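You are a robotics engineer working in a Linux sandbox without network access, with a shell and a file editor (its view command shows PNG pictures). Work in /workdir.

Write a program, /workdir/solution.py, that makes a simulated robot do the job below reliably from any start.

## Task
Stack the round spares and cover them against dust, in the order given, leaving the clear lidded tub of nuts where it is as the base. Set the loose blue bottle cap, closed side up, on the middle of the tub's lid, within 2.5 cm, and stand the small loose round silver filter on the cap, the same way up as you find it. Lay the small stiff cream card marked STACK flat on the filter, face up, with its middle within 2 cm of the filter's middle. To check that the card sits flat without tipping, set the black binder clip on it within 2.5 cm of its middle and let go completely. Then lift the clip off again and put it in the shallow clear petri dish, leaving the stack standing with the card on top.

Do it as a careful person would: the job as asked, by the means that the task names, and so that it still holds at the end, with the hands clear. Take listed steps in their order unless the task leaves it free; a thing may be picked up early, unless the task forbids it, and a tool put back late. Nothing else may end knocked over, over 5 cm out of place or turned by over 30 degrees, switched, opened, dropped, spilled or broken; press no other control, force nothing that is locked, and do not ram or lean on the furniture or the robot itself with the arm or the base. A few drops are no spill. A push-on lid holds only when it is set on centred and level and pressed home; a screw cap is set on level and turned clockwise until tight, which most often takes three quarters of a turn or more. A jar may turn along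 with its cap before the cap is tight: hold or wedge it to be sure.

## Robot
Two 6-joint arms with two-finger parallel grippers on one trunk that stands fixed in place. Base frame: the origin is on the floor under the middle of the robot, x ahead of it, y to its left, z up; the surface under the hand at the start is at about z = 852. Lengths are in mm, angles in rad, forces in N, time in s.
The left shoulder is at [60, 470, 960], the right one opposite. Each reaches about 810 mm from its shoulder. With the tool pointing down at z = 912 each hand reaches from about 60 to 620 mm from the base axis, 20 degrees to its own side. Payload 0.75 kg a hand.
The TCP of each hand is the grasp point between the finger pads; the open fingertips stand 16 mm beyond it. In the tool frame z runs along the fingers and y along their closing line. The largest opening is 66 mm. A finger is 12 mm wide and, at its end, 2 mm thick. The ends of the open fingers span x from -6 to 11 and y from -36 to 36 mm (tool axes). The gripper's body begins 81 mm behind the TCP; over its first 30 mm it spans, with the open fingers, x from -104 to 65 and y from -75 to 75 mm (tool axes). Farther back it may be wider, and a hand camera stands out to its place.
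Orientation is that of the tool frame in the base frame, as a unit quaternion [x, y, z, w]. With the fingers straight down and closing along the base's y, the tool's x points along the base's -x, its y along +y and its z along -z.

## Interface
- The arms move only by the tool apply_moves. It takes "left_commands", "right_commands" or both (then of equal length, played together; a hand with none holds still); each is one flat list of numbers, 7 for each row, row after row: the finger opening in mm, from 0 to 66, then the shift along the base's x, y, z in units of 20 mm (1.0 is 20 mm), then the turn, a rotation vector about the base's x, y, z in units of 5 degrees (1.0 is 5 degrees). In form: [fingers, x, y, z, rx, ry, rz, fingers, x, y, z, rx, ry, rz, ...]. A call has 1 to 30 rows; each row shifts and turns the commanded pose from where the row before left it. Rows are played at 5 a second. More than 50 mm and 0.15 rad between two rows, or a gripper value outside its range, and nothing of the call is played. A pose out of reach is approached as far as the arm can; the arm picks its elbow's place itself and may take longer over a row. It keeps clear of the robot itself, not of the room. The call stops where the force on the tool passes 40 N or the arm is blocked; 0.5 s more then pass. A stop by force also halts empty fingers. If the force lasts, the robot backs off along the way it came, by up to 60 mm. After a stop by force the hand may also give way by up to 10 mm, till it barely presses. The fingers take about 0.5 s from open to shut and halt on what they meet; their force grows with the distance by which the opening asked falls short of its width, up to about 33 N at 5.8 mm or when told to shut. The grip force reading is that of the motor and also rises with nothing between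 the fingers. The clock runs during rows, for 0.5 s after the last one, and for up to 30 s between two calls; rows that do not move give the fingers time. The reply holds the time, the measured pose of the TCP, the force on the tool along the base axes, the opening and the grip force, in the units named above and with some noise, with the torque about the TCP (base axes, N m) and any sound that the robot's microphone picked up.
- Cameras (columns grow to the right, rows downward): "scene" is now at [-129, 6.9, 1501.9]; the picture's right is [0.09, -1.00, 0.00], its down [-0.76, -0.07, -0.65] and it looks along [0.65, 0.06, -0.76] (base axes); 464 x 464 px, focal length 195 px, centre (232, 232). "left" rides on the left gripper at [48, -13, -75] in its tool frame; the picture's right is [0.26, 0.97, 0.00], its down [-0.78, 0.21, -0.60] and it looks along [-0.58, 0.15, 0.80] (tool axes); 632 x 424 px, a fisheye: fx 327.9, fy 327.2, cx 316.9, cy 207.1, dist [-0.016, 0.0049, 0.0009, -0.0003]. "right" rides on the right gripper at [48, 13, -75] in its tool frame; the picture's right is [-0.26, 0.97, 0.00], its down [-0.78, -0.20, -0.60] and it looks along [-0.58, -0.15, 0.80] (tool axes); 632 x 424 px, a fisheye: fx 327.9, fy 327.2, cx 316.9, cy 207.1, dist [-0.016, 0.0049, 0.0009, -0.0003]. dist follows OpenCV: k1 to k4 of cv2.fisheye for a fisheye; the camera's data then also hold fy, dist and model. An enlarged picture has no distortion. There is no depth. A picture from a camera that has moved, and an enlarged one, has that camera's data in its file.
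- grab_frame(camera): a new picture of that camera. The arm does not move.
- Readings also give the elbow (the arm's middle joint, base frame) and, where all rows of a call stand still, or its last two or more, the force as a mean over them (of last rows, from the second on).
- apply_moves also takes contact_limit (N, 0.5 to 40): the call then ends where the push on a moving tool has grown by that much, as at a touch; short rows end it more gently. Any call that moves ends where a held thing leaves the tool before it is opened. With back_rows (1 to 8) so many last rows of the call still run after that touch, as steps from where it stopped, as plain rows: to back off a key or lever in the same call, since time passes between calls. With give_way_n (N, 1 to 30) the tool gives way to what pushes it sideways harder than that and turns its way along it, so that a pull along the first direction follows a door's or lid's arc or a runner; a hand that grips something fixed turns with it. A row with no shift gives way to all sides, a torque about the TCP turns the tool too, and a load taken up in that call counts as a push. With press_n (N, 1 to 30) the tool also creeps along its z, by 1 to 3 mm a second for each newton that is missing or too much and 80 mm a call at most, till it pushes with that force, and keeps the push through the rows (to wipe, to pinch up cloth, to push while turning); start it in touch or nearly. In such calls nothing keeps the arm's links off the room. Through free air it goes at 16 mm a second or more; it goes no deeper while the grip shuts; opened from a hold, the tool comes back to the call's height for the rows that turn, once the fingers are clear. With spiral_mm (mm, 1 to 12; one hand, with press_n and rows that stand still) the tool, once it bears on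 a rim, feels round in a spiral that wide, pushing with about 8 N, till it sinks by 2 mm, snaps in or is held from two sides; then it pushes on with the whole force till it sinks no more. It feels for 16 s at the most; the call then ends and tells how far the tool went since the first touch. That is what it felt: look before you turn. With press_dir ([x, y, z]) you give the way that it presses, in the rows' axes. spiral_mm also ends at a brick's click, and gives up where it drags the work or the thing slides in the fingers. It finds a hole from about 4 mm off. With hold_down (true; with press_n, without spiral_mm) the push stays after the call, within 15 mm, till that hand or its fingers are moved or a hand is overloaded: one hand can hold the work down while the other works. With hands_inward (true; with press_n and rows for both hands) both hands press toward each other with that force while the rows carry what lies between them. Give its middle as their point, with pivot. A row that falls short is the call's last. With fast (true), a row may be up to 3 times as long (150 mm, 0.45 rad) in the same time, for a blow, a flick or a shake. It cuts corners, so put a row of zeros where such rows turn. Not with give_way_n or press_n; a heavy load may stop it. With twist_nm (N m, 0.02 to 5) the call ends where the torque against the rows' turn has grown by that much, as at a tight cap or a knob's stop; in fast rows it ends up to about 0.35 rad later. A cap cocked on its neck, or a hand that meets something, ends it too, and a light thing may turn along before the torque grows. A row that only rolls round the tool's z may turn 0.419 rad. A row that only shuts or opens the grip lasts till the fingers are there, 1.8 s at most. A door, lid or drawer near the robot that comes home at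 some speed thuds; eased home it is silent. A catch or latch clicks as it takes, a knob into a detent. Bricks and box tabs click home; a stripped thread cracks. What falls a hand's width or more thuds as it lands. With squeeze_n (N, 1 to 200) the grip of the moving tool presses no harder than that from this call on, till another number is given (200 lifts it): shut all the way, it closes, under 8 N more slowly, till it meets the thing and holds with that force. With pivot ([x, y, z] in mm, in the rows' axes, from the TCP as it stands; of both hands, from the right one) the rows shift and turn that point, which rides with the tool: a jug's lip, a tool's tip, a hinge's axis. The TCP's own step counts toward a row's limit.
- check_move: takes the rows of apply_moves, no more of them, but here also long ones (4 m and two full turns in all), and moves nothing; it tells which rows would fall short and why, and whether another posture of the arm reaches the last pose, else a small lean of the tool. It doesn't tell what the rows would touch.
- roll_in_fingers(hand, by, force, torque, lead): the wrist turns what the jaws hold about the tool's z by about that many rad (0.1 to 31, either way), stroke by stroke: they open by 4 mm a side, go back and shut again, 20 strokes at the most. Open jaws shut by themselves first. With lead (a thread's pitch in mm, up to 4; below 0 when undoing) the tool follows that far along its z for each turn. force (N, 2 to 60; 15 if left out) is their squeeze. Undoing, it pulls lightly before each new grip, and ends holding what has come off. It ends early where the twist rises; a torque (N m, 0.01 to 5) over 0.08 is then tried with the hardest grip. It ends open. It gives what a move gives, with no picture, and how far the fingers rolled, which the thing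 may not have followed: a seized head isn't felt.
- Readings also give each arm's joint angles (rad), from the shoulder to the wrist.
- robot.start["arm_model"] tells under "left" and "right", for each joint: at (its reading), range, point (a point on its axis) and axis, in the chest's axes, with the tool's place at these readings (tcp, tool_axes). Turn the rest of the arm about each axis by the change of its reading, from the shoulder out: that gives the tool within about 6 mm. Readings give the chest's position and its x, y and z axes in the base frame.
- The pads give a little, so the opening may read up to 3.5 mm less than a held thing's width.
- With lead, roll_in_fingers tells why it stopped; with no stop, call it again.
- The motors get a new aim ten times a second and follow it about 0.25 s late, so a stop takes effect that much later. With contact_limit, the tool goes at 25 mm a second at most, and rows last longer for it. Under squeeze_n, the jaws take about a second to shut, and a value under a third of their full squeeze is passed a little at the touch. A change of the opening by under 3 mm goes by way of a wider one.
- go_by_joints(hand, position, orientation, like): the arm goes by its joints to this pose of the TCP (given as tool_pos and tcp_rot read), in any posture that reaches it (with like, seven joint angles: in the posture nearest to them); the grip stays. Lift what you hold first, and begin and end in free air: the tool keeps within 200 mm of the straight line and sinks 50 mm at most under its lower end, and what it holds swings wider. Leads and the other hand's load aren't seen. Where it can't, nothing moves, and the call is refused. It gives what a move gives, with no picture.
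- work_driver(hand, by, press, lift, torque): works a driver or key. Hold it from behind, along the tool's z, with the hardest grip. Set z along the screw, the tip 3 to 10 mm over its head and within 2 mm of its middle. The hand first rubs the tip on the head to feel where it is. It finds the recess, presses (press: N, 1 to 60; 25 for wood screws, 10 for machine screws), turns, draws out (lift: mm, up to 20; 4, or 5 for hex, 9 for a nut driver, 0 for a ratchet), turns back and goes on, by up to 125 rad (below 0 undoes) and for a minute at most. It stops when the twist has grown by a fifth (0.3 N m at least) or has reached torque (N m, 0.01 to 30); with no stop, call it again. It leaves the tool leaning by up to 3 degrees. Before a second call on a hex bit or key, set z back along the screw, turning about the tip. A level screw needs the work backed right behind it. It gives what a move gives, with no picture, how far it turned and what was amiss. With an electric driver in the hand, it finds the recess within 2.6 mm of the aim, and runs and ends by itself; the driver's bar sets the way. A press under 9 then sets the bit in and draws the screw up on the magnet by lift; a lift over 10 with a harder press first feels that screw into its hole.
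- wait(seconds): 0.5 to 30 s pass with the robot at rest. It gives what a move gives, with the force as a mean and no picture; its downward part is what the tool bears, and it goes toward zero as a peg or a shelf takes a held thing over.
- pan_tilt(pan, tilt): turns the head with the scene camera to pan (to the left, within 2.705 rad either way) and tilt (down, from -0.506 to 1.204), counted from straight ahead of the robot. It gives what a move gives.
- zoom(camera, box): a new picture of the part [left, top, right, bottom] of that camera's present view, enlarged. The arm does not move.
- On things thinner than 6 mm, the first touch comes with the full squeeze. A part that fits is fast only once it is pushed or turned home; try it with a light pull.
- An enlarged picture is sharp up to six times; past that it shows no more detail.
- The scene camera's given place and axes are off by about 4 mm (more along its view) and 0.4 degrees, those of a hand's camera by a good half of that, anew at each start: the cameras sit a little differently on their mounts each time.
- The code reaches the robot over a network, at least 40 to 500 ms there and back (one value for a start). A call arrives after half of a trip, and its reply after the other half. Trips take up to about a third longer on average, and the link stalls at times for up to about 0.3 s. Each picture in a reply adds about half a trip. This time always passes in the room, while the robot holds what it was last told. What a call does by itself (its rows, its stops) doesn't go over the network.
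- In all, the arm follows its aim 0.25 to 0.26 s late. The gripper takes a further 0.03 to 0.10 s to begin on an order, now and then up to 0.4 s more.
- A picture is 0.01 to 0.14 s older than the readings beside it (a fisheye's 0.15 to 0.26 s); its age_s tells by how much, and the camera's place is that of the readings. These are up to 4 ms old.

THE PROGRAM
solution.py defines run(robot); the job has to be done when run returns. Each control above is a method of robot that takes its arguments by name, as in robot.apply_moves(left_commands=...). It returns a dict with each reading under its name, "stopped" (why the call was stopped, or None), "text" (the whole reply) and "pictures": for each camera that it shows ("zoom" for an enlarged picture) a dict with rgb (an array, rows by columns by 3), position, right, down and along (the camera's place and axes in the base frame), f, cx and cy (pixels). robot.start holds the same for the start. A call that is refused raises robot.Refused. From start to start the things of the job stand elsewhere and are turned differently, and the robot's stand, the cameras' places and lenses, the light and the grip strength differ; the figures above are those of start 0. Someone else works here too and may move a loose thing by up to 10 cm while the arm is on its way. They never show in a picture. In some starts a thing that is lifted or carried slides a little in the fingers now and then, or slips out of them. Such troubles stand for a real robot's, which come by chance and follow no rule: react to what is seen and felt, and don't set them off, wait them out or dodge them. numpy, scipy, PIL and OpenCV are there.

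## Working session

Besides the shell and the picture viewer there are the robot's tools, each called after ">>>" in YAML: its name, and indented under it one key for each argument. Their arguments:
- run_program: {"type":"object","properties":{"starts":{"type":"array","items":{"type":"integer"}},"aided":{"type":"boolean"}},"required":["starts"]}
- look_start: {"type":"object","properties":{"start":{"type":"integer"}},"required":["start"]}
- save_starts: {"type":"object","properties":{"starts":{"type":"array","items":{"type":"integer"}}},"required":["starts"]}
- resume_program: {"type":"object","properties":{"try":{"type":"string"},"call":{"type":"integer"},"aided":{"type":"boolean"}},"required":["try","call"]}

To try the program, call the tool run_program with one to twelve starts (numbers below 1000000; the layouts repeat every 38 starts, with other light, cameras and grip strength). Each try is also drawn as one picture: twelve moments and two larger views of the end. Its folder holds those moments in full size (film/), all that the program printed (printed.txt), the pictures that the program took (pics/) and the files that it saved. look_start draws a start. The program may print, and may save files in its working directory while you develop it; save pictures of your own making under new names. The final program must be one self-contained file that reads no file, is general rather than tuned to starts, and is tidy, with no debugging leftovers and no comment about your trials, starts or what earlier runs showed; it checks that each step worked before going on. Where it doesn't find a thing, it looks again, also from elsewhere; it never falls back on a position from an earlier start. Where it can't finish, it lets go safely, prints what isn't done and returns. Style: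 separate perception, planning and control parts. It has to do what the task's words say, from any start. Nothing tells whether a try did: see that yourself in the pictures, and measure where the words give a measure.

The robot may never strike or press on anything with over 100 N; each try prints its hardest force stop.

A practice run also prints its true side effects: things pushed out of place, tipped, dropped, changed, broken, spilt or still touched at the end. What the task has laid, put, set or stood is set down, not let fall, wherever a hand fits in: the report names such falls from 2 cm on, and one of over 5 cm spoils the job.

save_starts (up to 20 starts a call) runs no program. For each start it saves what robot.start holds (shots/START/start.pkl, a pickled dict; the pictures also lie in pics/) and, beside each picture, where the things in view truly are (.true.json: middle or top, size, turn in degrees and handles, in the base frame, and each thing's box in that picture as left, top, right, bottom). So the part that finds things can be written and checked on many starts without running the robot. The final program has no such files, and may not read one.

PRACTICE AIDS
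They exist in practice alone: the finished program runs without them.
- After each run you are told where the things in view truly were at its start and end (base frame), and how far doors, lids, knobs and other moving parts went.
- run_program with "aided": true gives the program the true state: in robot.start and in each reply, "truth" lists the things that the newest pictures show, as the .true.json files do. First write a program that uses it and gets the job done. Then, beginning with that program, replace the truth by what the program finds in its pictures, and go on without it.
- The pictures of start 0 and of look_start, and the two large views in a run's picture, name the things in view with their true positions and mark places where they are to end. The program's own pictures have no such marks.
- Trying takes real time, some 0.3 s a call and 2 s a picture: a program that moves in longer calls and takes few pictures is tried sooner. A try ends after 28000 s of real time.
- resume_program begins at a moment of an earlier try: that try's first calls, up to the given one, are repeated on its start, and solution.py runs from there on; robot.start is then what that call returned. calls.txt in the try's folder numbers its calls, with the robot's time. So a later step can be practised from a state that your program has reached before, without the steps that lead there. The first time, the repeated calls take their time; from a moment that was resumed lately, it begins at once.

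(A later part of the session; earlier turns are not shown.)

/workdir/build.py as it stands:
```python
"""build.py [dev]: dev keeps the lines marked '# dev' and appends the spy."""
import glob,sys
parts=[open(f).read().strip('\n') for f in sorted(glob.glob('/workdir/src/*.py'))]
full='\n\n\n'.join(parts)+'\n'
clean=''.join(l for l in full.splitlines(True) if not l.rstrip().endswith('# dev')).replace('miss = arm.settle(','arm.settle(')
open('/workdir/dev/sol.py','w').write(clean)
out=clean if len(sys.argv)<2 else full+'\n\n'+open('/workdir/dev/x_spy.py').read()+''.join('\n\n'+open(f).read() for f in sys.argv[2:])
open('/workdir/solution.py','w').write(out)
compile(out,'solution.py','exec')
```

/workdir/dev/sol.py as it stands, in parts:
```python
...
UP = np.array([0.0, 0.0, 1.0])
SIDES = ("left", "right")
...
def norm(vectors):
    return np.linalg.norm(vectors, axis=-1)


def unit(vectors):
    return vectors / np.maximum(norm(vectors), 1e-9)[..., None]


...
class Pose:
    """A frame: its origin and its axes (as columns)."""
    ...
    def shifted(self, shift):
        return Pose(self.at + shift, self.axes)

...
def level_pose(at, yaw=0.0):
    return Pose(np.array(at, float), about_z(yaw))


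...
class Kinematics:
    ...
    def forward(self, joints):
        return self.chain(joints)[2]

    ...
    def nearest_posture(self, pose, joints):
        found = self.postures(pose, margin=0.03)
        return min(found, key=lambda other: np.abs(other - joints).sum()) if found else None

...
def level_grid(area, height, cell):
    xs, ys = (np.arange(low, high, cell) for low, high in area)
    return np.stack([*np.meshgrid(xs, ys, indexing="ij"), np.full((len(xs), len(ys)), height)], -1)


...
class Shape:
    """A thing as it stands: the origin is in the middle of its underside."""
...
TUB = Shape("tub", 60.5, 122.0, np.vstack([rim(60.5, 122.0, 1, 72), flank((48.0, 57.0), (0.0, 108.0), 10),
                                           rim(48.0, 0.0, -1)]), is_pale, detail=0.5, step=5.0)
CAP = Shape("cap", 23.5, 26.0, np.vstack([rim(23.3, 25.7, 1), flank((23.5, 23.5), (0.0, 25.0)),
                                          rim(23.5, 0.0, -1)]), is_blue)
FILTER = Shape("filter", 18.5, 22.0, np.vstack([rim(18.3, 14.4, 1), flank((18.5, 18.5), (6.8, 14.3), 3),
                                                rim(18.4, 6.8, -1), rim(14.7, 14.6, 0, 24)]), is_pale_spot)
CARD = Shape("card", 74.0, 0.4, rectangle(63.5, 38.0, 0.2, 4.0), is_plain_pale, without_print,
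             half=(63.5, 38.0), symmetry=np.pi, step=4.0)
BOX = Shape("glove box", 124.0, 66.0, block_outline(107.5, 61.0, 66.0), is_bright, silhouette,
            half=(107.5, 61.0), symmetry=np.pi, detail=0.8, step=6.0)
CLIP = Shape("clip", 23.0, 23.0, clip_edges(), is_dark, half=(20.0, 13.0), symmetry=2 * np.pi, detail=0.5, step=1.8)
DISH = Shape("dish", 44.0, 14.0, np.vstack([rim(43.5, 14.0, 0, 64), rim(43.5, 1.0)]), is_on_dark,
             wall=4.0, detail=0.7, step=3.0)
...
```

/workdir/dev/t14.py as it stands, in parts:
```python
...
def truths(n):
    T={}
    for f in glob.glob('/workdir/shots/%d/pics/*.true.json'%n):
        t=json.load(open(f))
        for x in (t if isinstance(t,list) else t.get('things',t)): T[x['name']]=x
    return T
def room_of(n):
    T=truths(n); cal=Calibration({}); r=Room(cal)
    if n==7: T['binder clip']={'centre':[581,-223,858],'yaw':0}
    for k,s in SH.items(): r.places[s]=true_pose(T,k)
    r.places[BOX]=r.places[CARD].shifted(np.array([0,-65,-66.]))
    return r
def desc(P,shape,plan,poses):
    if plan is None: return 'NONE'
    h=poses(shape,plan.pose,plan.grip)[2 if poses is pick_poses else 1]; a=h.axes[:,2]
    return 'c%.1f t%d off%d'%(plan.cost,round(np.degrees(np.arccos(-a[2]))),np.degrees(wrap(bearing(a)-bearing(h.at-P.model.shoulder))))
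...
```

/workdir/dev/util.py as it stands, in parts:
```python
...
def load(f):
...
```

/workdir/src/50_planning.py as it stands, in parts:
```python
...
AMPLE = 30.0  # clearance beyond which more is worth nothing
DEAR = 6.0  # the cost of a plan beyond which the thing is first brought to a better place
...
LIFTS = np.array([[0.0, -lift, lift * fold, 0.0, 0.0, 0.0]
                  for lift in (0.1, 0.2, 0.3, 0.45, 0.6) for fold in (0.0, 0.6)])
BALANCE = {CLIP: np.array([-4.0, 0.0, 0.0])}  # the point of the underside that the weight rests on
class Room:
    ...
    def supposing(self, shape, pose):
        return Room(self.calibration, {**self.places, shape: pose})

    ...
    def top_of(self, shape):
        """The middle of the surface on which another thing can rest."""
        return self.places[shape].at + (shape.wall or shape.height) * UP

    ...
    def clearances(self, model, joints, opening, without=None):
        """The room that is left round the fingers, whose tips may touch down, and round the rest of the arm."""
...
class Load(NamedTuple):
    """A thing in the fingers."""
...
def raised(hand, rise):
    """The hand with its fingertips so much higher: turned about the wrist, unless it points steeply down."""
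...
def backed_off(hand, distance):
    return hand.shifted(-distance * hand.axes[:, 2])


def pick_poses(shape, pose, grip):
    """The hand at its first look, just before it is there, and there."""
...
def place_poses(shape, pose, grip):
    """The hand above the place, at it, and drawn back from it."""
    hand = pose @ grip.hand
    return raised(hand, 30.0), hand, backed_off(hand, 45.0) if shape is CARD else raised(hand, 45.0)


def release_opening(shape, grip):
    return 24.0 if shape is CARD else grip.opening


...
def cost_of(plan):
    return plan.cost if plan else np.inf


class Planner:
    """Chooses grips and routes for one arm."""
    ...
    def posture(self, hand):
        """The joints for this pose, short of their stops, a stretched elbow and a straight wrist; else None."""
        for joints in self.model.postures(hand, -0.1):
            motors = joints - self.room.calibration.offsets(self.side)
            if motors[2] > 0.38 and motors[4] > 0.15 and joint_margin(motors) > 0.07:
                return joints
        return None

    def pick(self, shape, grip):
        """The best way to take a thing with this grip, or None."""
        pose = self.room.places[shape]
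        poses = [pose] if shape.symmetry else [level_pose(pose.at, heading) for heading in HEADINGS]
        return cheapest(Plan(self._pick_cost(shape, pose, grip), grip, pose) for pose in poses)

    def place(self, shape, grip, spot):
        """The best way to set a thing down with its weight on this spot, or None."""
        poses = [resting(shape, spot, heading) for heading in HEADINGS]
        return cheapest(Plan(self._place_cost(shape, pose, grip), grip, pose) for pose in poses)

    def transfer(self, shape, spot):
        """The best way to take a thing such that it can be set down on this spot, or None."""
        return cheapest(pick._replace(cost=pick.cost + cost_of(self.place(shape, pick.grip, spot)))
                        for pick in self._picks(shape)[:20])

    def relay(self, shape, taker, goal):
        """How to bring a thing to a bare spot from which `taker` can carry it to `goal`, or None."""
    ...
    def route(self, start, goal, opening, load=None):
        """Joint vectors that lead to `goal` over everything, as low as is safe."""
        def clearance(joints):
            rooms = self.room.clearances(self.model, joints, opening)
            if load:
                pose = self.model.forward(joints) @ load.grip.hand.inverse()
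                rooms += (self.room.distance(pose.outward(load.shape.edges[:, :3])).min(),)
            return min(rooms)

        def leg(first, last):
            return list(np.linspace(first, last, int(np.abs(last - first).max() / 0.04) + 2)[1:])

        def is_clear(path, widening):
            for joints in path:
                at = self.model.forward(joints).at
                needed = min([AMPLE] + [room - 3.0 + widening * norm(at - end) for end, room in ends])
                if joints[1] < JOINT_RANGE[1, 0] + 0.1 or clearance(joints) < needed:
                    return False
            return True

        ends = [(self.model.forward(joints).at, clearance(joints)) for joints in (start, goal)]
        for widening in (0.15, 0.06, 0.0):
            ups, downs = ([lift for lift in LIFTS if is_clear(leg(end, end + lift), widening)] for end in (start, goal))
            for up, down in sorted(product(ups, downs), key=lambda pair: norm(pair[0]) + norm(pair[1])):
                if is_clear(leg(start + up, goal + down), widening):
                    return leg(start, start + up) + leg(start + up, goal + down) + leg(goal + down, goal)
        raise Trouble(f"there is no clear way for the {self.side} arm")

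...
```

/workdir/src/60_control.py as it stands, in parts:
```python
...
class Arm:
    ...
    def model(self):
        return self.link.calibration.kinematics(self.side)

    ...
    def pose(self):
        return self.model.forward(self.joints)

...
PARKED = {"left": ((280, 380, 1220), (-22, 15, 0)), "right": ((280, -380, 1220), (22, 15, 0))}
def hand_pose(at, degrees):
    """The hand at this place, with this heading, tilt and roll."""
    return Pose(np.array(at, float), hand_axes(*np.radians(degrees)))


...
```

```bash
cd /workdir && cat > dev/t15.py <<'EOF'
from t14 import *
def dry(n):
    r=room_of(n); T=truths(n)
    cap=r.places[CAP].at
    r.places[Shape('toolbox',300,185,half=(200.,100.))]=level_pose([cap[0]-46+200,cap[1]-585-100,852])
    G=level_grid(((260,r.places[BOX].at[0]+80),(-200,300)),852,30).reshape(-1,3)
    r.calibration.bare_spots=lambda:G
    P={s:Planner(r,s) for s in SIDES}; L=P['left']; out=[]
    park={s:P[s].posture(hand_pose(*PARKED[s])) for s in SIDES}
    def do(side,s,pick,place):
        p=P[side]; a=p.posture(pick_poses(s,pick.pose,pick.grip)[0]); p.route(park[side],a,pick.grip.opening)
        h=pick_poses(s,pick.pose,pick.grip)[2]; b=p.model.nearest_posture(backed_off(raised(h,8.),20.).shifted(20*UP),a)
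        del r.places[s]; load=Load(s,pick.grip,pick.pose)
        pp=place_poses(s,place.pose,pick.grip); p.route(b,p.posture(pp[0]),{CAP:47,FILTER:37,CARD:0,CLIP:25}[s],load)
        r.places[s]=place.pose; p.route(p.posture(pp[2]),park[side],release_opening(s,pick.grip))
    tub=r.places[TUB].at; spot=tub+122*UP; d=(L.model.shoulder-tub)*[1,1,0]; spot=spot+unit(d)*np.clip(norm(d)-690,0,14)
    for s in (CAP,FILTER,CARD,CLIP,CLIP):
        if s is CARD:
            taker=Planner(r.supposing(replace(CARD,half=None),Pose(spot)),'left'); c=cost_of(taker.transfer(CLIP,spot)); out.append('(clip %.1f'%c)
            if c>DEAR:
                X={k:P[k].relay(CLIP,taker,spot) for k in SIDES}; k=min(SIDES,key=lambda k:cost_of(X[k])); out.append('relay %s %.1f'%(k,cost_of(X[k])))
                if cost_of(X[k])<c: do(k,CLIP,P[k].pick(CLIP,X[k].grip),X[k]); out.append(str(X[k].pose.at[:2]))
            out.append(')')
        plan=L.transfer(s,spot); pl=plan and L.place(s,plan.grip,spot)
        out.append('%s %s'%(s.name,desc(L,s,plan,pick_poses)))
        if plan is None: break
        do('left',s,plan,pl)
        spot=r.top_of(DISH) if s is CLIP else spot+s.height*UP
    return out
for n in [int(a) for a in sys.argv[1:]] or sorted(int(d) for d in os.listdir('/workdir/shots')):
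    t0=time.time()
    try: print(n,*dry(n),'%.0fs'%(time.time()-t0),flush=True)
    except (KeyError,Trouble) as e: print(n,'no',repr(e),flush=True)
EOF
cd dev && ls ../shots | tr '\n' ' ' && (timeout 560 python3 t15.py $(ls ../shots | sort -n | head -17) > /tmp/a.txt 2>&1 & timeout 560 python3 t15.py $(ls ../shots | sort -n | tail -n +18) > /tmp/b.txt 2>&1; wait; cat /tmp/a.txt /tmp/b.txt)
```

```text
0 1 10 11 12 13 14 16 17 18 19 2 20 21 23 25 26 27 28 29 3 30 31 33 34 35 37 38 4 5 53 6 7 8 9 0 cap c1.4 t35 off-60 filter c1.2 t35 off-35 (clip 1.9 ) card c2.7 t77 off-22 clip c1.8 t35 off36 clip c1.5 t42 off1 9s
1 cap c1.3 t42 off-33 filter c1.8 t47 off-33 (clip 3.3 ) card c3.2 t79 off18 clip c3.2 t47 off-1 clip c2.1 t47 off-1 8s
2 cap c1.0 t35 off29 filter c1.3 t35 off-36 (clip inf relay right 8.1 [ 350. -110.] ) card c4.0 t76 off17 clip c1.8 t35 off28 clip c1.5 t42 off-11 12s
3 cap c0.8 t35 off-26 filter c1.2 t35 off-36 (clip 2.2 ) card c3.3 t79 off18 clip c2.1 t42 off10 clip c1.5 t42 off-14 11s
4 cap c0.9 t35 off-29 filter c1.2 t42 off36 (clip 2.1 ) card c2.6 t78 off-20 clip c2.1 t42 off-1 clip c1.5 t42 off3 8s
5 cap c1.1 t35 off-36 filter c1.3 t35 off36 (clip 2.1 ) card c2.5 t77 off-18 clip c2.0 t42 off-40 clip c1.6 t42 off20 12s
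6 cap c1.3 t42 off-28 filter c1.8 t47 off32 (clip inf relay right 6.8 [ 470. -110.] ) card c4.7 t72 off-7 clip c2.8 t47 off29 clip c2.2 t47 off2 8s
7 cap c0.8 t42 off-28 filter c1.3 t42 off-35 (clip inf relay right 6.4 [ 470. -110.] ) card c4.7 t72 off-7 clip c2.3 t42 off0 clip c1.8 t47 off-3 9s
8 no Trouble('there is no clear way for the right arm')
9 cap c0.8 t35 off-24 filter c1.1 t35 off-33 (clip 5.4 ) card c3.1 t78 off-17 clip c5.3 t42 off-19 clip c1.5 t42 off14 7s
10 cap c1.0 t42 off32 filter c1.1 t42 off-35 (clip inf relay right 10.4 [ 410. -110.] ) card c2.4 t77 off-18 clip c1.8 t42 off-28 clip c1.7 t42 off-3 10s
11 cap c1.5 t42 off-59 filter c1.1 t42 off34 (clip 2.2 ) card c2.6 t78 off-20 clip c2.2 t42 off-3 clip c1.7 t42 off3 8s
12 cap c1.0 t35 off-31 filter c1.2 t35 off36 (clip inf relay right 4.6 [ 440. -110.] ) card c3.0 t77 off-17 clip c1.6 t35 off0 clip c1.4 t42 off0 11s
13 no Trouble('there is no clear way for the right arm')
14 cap c1.0 t35 off-36 filter c1.2 t35 off-37 (clip 5.1 ) card c2.5 t77 off-18 clip c4.7 t42 off-48 clip c1.6 t42 off17 9s
16 no Trouble('there is no clear way for the right arm')
17 no Trouble('there is no clear way for the left arm')
18 cap c0.9 t35 off-26 filter c1.3 t42 off34 (clip 6.2 relay right 4.3 [440. -80.] ) card c3.3 t79 off18 clip c1.6 t35 off0 clip c1.5 t42 off1 12s
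19 cap c1.2 t42 off29 filter c1.7 t42 off34 (clip 5.3 ) card c2.6 t77 off-22 clip c5.3 t47 off-41 clip c2.1 t47 off-8 8s
20 cap c1.1 t35 off-36 filter c1.3 t42 off28 (clip inf relay right 5.7 [410. -80.] ) card c2.9 t74 off-26 clip c1.9 t35 off0 clip c1.4 t42 off8 11s
21 cap c1.6 t47 off-30 filter c2.1 t47 off30 (clip inf relay right 8.7 [470. -50.] ) card c2.7 t78 off-14 clip c3.1 t47 off28 clip c2.7 t47 off0 9s
23 cap c1.1 t35 off-36 filter c1.2 t35 off36 (clip 3.0 ) card c2.6 t77 off-18 clip c2.0 t42 off33 clip c1.5 t42 off15 9s
25 cap c1.2 t35 off-38 filter c1.4 t42 off-34 (clip inf relay right 5.1 [440. -80.] ) card c3.2 t78 off-14 clip c1.9 t35 off0 clip c1.9 t42 off-15 15s
26 cap c1.1 t42 off-30 filter c1.6 t42 off-35 (clip 5.6 ) card c2.6 t77 off-22 clip c4.0 t47 off25 clip c2.1 t47 off-7 8s
27 cap c1.4 t47 off-30 filter c1.9 t47 off30 (clip 5.7 ) card c2.6 t77 off-22 clip c5.7 t47 off37 clip c2.2 t47 off2 7s
28 cap c1.0 t42 off-36 filter c1.2 t42 off-35 (clip 1.7 ) card c2.5 t77 off-18 clip c1.7 t42 off31 clip c1.5 t42 off-2 11s
29 cap c0.9 t35 off-30 filter c1.2 t35 off-30 (clip inf relay right 6.5 [470. -80.] ) card c3.2 t79 off16 clip c1.9 t35 off0 clip c1.5 t42 off0 12s
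30 cap c1.1 t35 off-30 filter c1.2 t35 off-36 (clip inf relay right 7.3 [ 410. -110.] ) card c2.7 t77 off-22 clip c1.6 t35 off0 clip c1.5 t42 off-2 14s
31 cap c1.0 t35 off-27 filter c1.2 t35 off-36 (clip inf relay right 6.0 [410. -50.] ) card c2.5 t78 off-16 clip c2.1 t35 off0 clip c1.5 t42 off3 11s
33 cap c0.9 t42 off-29 filter c1.3 t42 off-35 (clip inf relay right 8.7 [440. -50.] ) card c2.8 t77 off-28 clip c2.1 t42 off29 clip c1.8 t47 off-2 11s
34 cap c0.9 t35 off-27 filter c1.2 t35 off-36 (clip 2.7 ) card c2.3 t78 off-16 clip c2.7 t35 off-56 clip c1.4 t42 off2 8s
35 cap c0.9 t35 off-31 filter c1.2 t35 off-37 (clip inf relay right 5.1 [ 410. -110.] ) card c3.1 t79 off22 clip c1.7 t42 off-29 clip c1.5 t42 off13 11s
37 cap c1.0 t35 off-31 filter c1.3 t35 off34 (clip 3.8 ) card c3.1 t79 off22 clip c3.4 t42 off30 clip c1.6 t42 off20 12s
38 cap c1.4 t35 off-60 filter c1.2 t35 off-35 (clip 1.9 ) card c2.7 t77 off-22 clip c1.8 t35 off36 clip c1.5 t42 off1 10s
53 no Trouble('there is no clear way for the right arm')
```

```bash
cd /workdir/dev && cat > t29.py <<'EOF'
import t14
from t14 import *
orig=Planner.route
def route(self,start,goal,opening,load=None):
    try: return orig(self,start,goal,opening,load)
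    except Trouble:
        print(self.side,'load',load and load.shape.name,'start',start,self.model.forward(start).at,'goal',goal,self.model.forward(goal).at)
        for name,j in (('s',start),('g',goal)):
            for l in LIFTS[::1]:
                print(name,l[1:3],[np.round(self.room.clearances(self.model,j+l*t,opening)).tolist() for t in (0,.25,.5,1)], (j+l)[1])
        raise
Planner.route=route
exec(open('t15.py').read().replace('from t14 import *',''))
EOF
python3 t29.py 8 17 53 2>&1 | cut -c1-200
```

```text
right load clip start [ 0.66  0.67  1.05 -0.06  1.49  2.38] [ 476.35 -163.66  917.06] goal [ 0.74  0.76  0.94 -0.09  1.45  1.71] [ 473.72 -115.26  899.14]
s [-0.1  0. ] [[23.0, 74.0], [26.0, 86.0], [30.0, 97.0], [47.0, 119.0]] 0.5665431142573648
s [-0.1   0.06] [[23.0, 74.0], [23.0, 83.0], [22.0, 90.0], [27.0, 105.0]] 0.5665431142573648
s [-0.2  0. ] [[23.0, 74.0], [30.0, 97.0], [47.0, 119.0], [92.0, 149.0]] 0.4665431142573648
s [-0.2   0.12] [[23.0, 74.0], [22.0, 90.0], [27.0, 105.0], [53.0, 134.0]] 0.4665431142573648
s [-0.3  0. ] [[23.0, 74.0], [37.0, 108.0], [69.0, 140.0], [140.0, 176.0]] 0.3665431142573648
s [-0.3   0.18] [[23.0, 74.0], [24.0, 98.0], [39.0, 120.0], [81.0, 153.0]] 0.3665431142573648
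s [-0.45  0.  ] [[23.0, 74.0], [52.0, 124.0], [104.0, 155.0], [212.0, 227.0]] 0.21654311425736478
s [-0.45  0.27] [[23.0, 74.0], [30.0, 109.0], [60.0, 141.0], [121.0, 180.0]] 0.21654311425736478
s [-0.6  0. ] [[23.0, 74.0], [69.0, 140.0], [140.0, 176.0], [273.0, 284.0]] 0.06654311425736481
s [-0.6   0.36] [[23.0, 74.0], [39.0, 120.0], [81.0, 153.0], [155.0, 201.0]] 0.06654311425736481
g [-0.1  0. ] [[34.0, 57.0], [48.0, 59.0], [58.0, 65.0], [71.0, 84.0]] 0.6574359377218236
g [-0.1   0.06] [[34.0, 57.0], [44.0, 60.0], [51.0, 65.0], [55.0, 77.0]] 0.6574359377218236
g [-0.2  0. ] [[34.0, 57.0], [58.0, 65.0], [71.0, 84.0], [102.0, 134.0]] 0.5574359377218236
g [-0.2   0.12] [[34.0, 57.0], [51.0, 65.0], [55.0, 77.0], [63.0, 110.0]] 0.5574359377218236
g [-0.3  0. ] [[34.0, 57.0], [64.0, 73.0], [85.0, 110.0], [144.0, 184.0]] 0.4574359377218236
g [-0.3   0.18] [[34.0, 57.0], [53.0, 71.0], [59.0, 93.0], [81.0, 147.0]] 0.4574359377218236
g [-0.45  0.  ] [[34.0, 57.0], [74.0, 91.0], [112.0, 145.0], [213.0, 237.0]] 0.3074359377218236
g [-0.45  0.27] [[34.0, 57.0], [56.0, 81.0], [67.0, 119.0], [117.0, 184.0]] 0.3074359377218236
g [-0.6  0. ] [[34.0, 57.0], [85.0, 110.0], [144.0, 184.0], [283.0, 288.0]] 0.15743593772182363
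g [-0.6   0.36] [[34.0, 57.0], [59.0, 93.0], [81.0, 147.0], [153.0, 208.0]] 0.15743593772182363
8 no Trouble('there is no clear way for the right arm')
left load None start [ 1.07  0.92  0.9  -1.04  0.8   1.37] [496.   -71.04 918.74] goal [ 0.39 -0.43  1.45 -0.    1.85  0.  ] [ 280.  380. 1220.]
s [-0.1  0. ] [[34.0, 30.0], [45.0, 29.0], [38.0, 20.0], [34.0, 28.0]] 0.8189068965066116
s [-0.1   0.06] [[34.0, 30.0], [43.0, 34.0], [43.0, 27.0], [30.0, 24.0]] 0.8189068965066116
s [-0.2  0. ] [[34.0, 30.0], [38.0, 20.0], [34.0, 28.0], [48.0, 58.0]] 0.7189068965066117
s [-0.2   0.12] [[34.0, 30.0], [43.0, 27.0], [30.0, 24.0], [28.0, 48.0]] 0.7189068965066117
s [-0.3  0. ] [[34.0, 30.0], [33.0, 20.0], [38.0, 43.0], [96.0, 104.0]] 0.6189068965066116
s [-0.3   0.18] [[34.0, 30.0], [36.0, 23.0], [26.0, 35.0], [31.0, 74.0]] 0.6189068965066116
s [-0.45  0.  ] [[34.0, 30.0], [36.0, 32.0], [57.0, 68.0], [183.0, 173.0]] 0.4689068965066116
s [-0.45  0.27] [[34.0, 30.0], [29.0, 25.0], [28.0, 54.0], [68.0, 116.0]] 0.4689068965066116
s [-0.6  0. ] [[34.0, 30.0], [38.0, 43.0], [96.0, 104.0], [271.0, 255.0]] 0.31890689650661164
s [-0.6   0.36] [[34.0, 30.0], [26.0, 35.0], [31.0, 74.0], [119.0, 157.0]] 0.31890689650661164
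g [-0.1  0. ] [[354.0, 361.0], [360.0, 359.0], [366.0, 357.0], [377.0, 352.0]] -0.5287769800964587
g [-0.1   0.06] [[354.0, 361.0], [356.0, 359.0], [357.0, 357.0], [358.0, 352.0]] -0.5287769800964587
g [-0.2  0. ] [[354.0, 361.0], [366.0, 357.0], [377.0, 352.0], [396.0, 341.0]] -0.6287769800964587
g [-0.2   0.12] [[354.0, 361.0], [357.0, 357.0], [358.0, 352.0], [359.0, 341.0]] -0.6287769800964587
g [-0.3  0. ] [[354.0, 361.0], [371.0, 354.0], [387.0, 347.0], [413.0, 326.0]] -0.7287769800964586
g [-0.3   0.18] [[354.0, 361.0], [358.0, 354.0], [359.0, 347.0], [357.0, 326.0]] -0.7287769800964586
g [-0.45  0.  ] [[354.0, 361.0], [379.0, 351.0], [401.0, 337.0], [432.0, 300.0]] -0.8787769800964587
g [-0.45  0.27] [[354.0, 361.0], [358.0, 351.0], [359.0, 337.0], [350.0, 300.0]] -0.8787769800964587
g [-0.6  0. ] [[354.0, 361.0], [387.0, 347.0], [413.0, 326.0], [444.0, 269.0]] -1.0287769800964586
g [-0.6   0.36] [[354.0, 361.0], [359.0, 347.0], [357.0, 326.0], [337.0, 269.0]] -1.0287769800964586
17 no Trouble('there is no clear way for the left arm')
right load clip start [ 0.61  0.75  0.89  0.05  1.43 -0.65] [ 513.67 -138.09  917.06] goal [ 0.79  0.71  1.03 -0.07  1.46  2.29] [ 439.8  -107.45  899.14]
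s [-0.1  0. ] [[23.0, 66.0], [28.0, 78.0], [33.0, 90.0], [52.0, 115.0]] 0.6544387463608313
s [-0.1   0.06] [[23.0, 66.0], [23.0, 75.0], [24.0, 83.0], [30.0, 99.0]] 0.6544387463608313
s [-0.2  0. ] [[23.0, 66.0], [33.0, 90.0], [52.0, 115.0], [101.0, 133.0]] 0.5544387463608313
s [-0.2   0.12] [[23.0, 66.0], [24.0, 83.0], [30.0, 99.0], [58.0, 122.0]] 0.5544387463608313
s [-0.3  0. ] [[23.0, 66.0], [42.0, 103.0], [76.0, 127.0], [153.0, 157.0]] 0.4544387463608313
s [-0.3   0.18] [[23.0, 66.0], [26.0, 91.0], [42.0, 116.0], [90.0, 130.0]] 0.4544387463608313
s [-0.45  0.  ] [[23.0, 66.0], [58.0, 121.0], [114.0, 138.0], [213.0, 211.0]] 0.3044387463608313
s [-0.45  0.27] [[23.0, 66.0], [32.0, 104.0], [66.0, 123.0], [134.0, 151.0]] 0.3044387463608313
s [-0.6  0. ] [[23.0, 66.0], [76.0, 127.0], [153.0, 157.0], [260.0, 274.0]] 0.15443874636083132
s [-0.6   0.36] [[23.0, 66.0], [42.0, 116.0], [90.0, 130.0], [173.0, 180.0]] 0.15443874636083132
g [-0.1  0. ] [[20.0, 56.0], [24.0, 68.0], [28.0, 79.0], [38.0, 102.0]] 0.6089435934020248
g [-0.1   0.06] [[20.0, 56.0], [21.0, 65.0], [21.0, 73.0], [22.0, 88.0]] 0.6089435934020248
g [-0.2  0. ] [[20.0, 56.0], [28.0, 79.0], [38.0, 102.0], [79.0, 147.0]] 0.5089435934020248
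g [-0.2   0.12] [[20.0, 56.0], [21.0, 73.0], [22.0, 88.0], [38.0, 119.0]] 0.5089435934020248
g [-0.3  0. ] [[20.0, 56.0], [32.0, 91.0], [57.0, 125.0], [127.0, 178.0]] 0.40894359340202474
g [-0.3   0.18] [[20.0, 56.0], [21.0, 81.0], [26.0, 104.0], [66.0, 147.0]] 0.40894359340202474
g [-0.45  0.  ] [[20.0, 56.0], [42.0, 108.0], [91.0, 157.0], [200.0, 224.0]] 0.2589435934020247
g [-0.45  0.27] [[20.0, 56.0], [22.0, 92.0], [45.0, 126.0], [108.0, 181.0]] 0.2589435934020247
g [-0.6  0. ] [[20.0, 56.0], [57.0, 125.0], [127.0, 178.0], [271.0, 279.0]] 0.10894359340202475
g [-0.6   0.36] [[20.0, 56.0], [26.0, 104.0], [66.0, 147.0], [144.0, 212.0]] 0.10894359340202475
53 no Trouble('there is no clear way for the right arm')
```

```bash
cd /workdir && python3 - <<'EOF'
p='src/50_planning.py'; s=open(p).read()
s=s.replace("for lift in (0.1, 0.2, 0.3, 0.45, 0.6) for fold in (0.0, 0.6)])","for lift in (0.1, 0.2, 0.3, 0.45, 0.6) for fold in (0.0, 0.6, 1.0)])")
s=s.replace('''        def is_clear(path, widening):
            for joints in path:
                at = self.model.forward(joints).at
                needed = min([AMPLE] + [room - 3.0 + widening * norm(at - end) for end, room in ends])
''','''        def is_clear(path):
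            for joints in path:
                at = self.model.forward(joints).at
                needed = min([AMPLE] + [min(share * room, room - 3.0) + widening * norm(at - end) for end, room in ends])
''')
s=s.replace('''        for widening in (0.15, 0.06, 0.0):
            ups, downs = ([lift for lift in LIFTS if is_clear(leg(end, end + lift), widening)] for end in (start, goal))
''','''        for share, widening in ((1.0, 0.15), (0.8, 0.08), (0.6, 0.04), (0.35, 0.0)):
            ups, downs = ([lift for lift in LIFTS if is_clear(leg(end, end + lift))] for end in (start, goal))
''')
s=s.replace("if is_clear(leg(start + up, goal + down), widening):","if is_clear(leg(start + up, goal + down)):")
s=s.replace('''for joints in (start, goal)]
        for share''','''for joints in (start, goal)]
        for share''')
s=s.replace("ends = [(self.model.forward(joints).at, clearance(joints)) for","ends = [(self.model.forward(joints).at, min(clearance(joints), AMPLE + 3.0)) for")
open(p,'w').write(s)
EOF
python3 build.py dev; cd dev; (python3 t15.py 8 13 16 & python3 t15.py 17 53 21; wait) | cut -c1-250
```

```text
17 cap c0.9 t35 off-26 filter c1.2 t35 off-36 (clip 4.1 ) card c3.3 t79 off18 clip c2.8 t47 off12 clip c1.7 t42 off-20 12s
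8 cap c0.8 t35 off-26 filter c1.2 t42 off-37 (clip inf relay right 4.7 [ 470. -110.] ) card c3.3 t79 off18 clip c1.8 t42 off0 clip c1.5 t42 off9 13s
53 cap c1.9 t47 off30 filter c3.2 t51 off-28 (clip inf relay right 8.0 [ 440. -110.] ) card c2.6 t77 off-22 clip c4.3 t51 off-29 clip c3.7 t51 off-6 8s
13 cap c1.0 t42 off32 filter c1.1 t42 off34 (clip 9.4 relay right 6.2 [ 410. -110.] ) card c2.7 t78 off-10 clip c2.7 t42 off-29 clip c1.6 t42 off3 9s
21 cap c1.6 t47 off-30 filter c2.1 t47 off30 (clip inf relay right 8.7 [470. -50.] ) card c2.7 t78 off-14 clip c3.1 t47 off28 clip c2.7 t47 off0 11s
16 cap c1.2 t42 off-36 filter c1.6 t42 off-35 (clip inf relay right 5.5 [ 410. -110.] ) card c2.4 t77 off-18 clip c2.5 t42 off-29 clip c2.0 t47 off-2 12s
```

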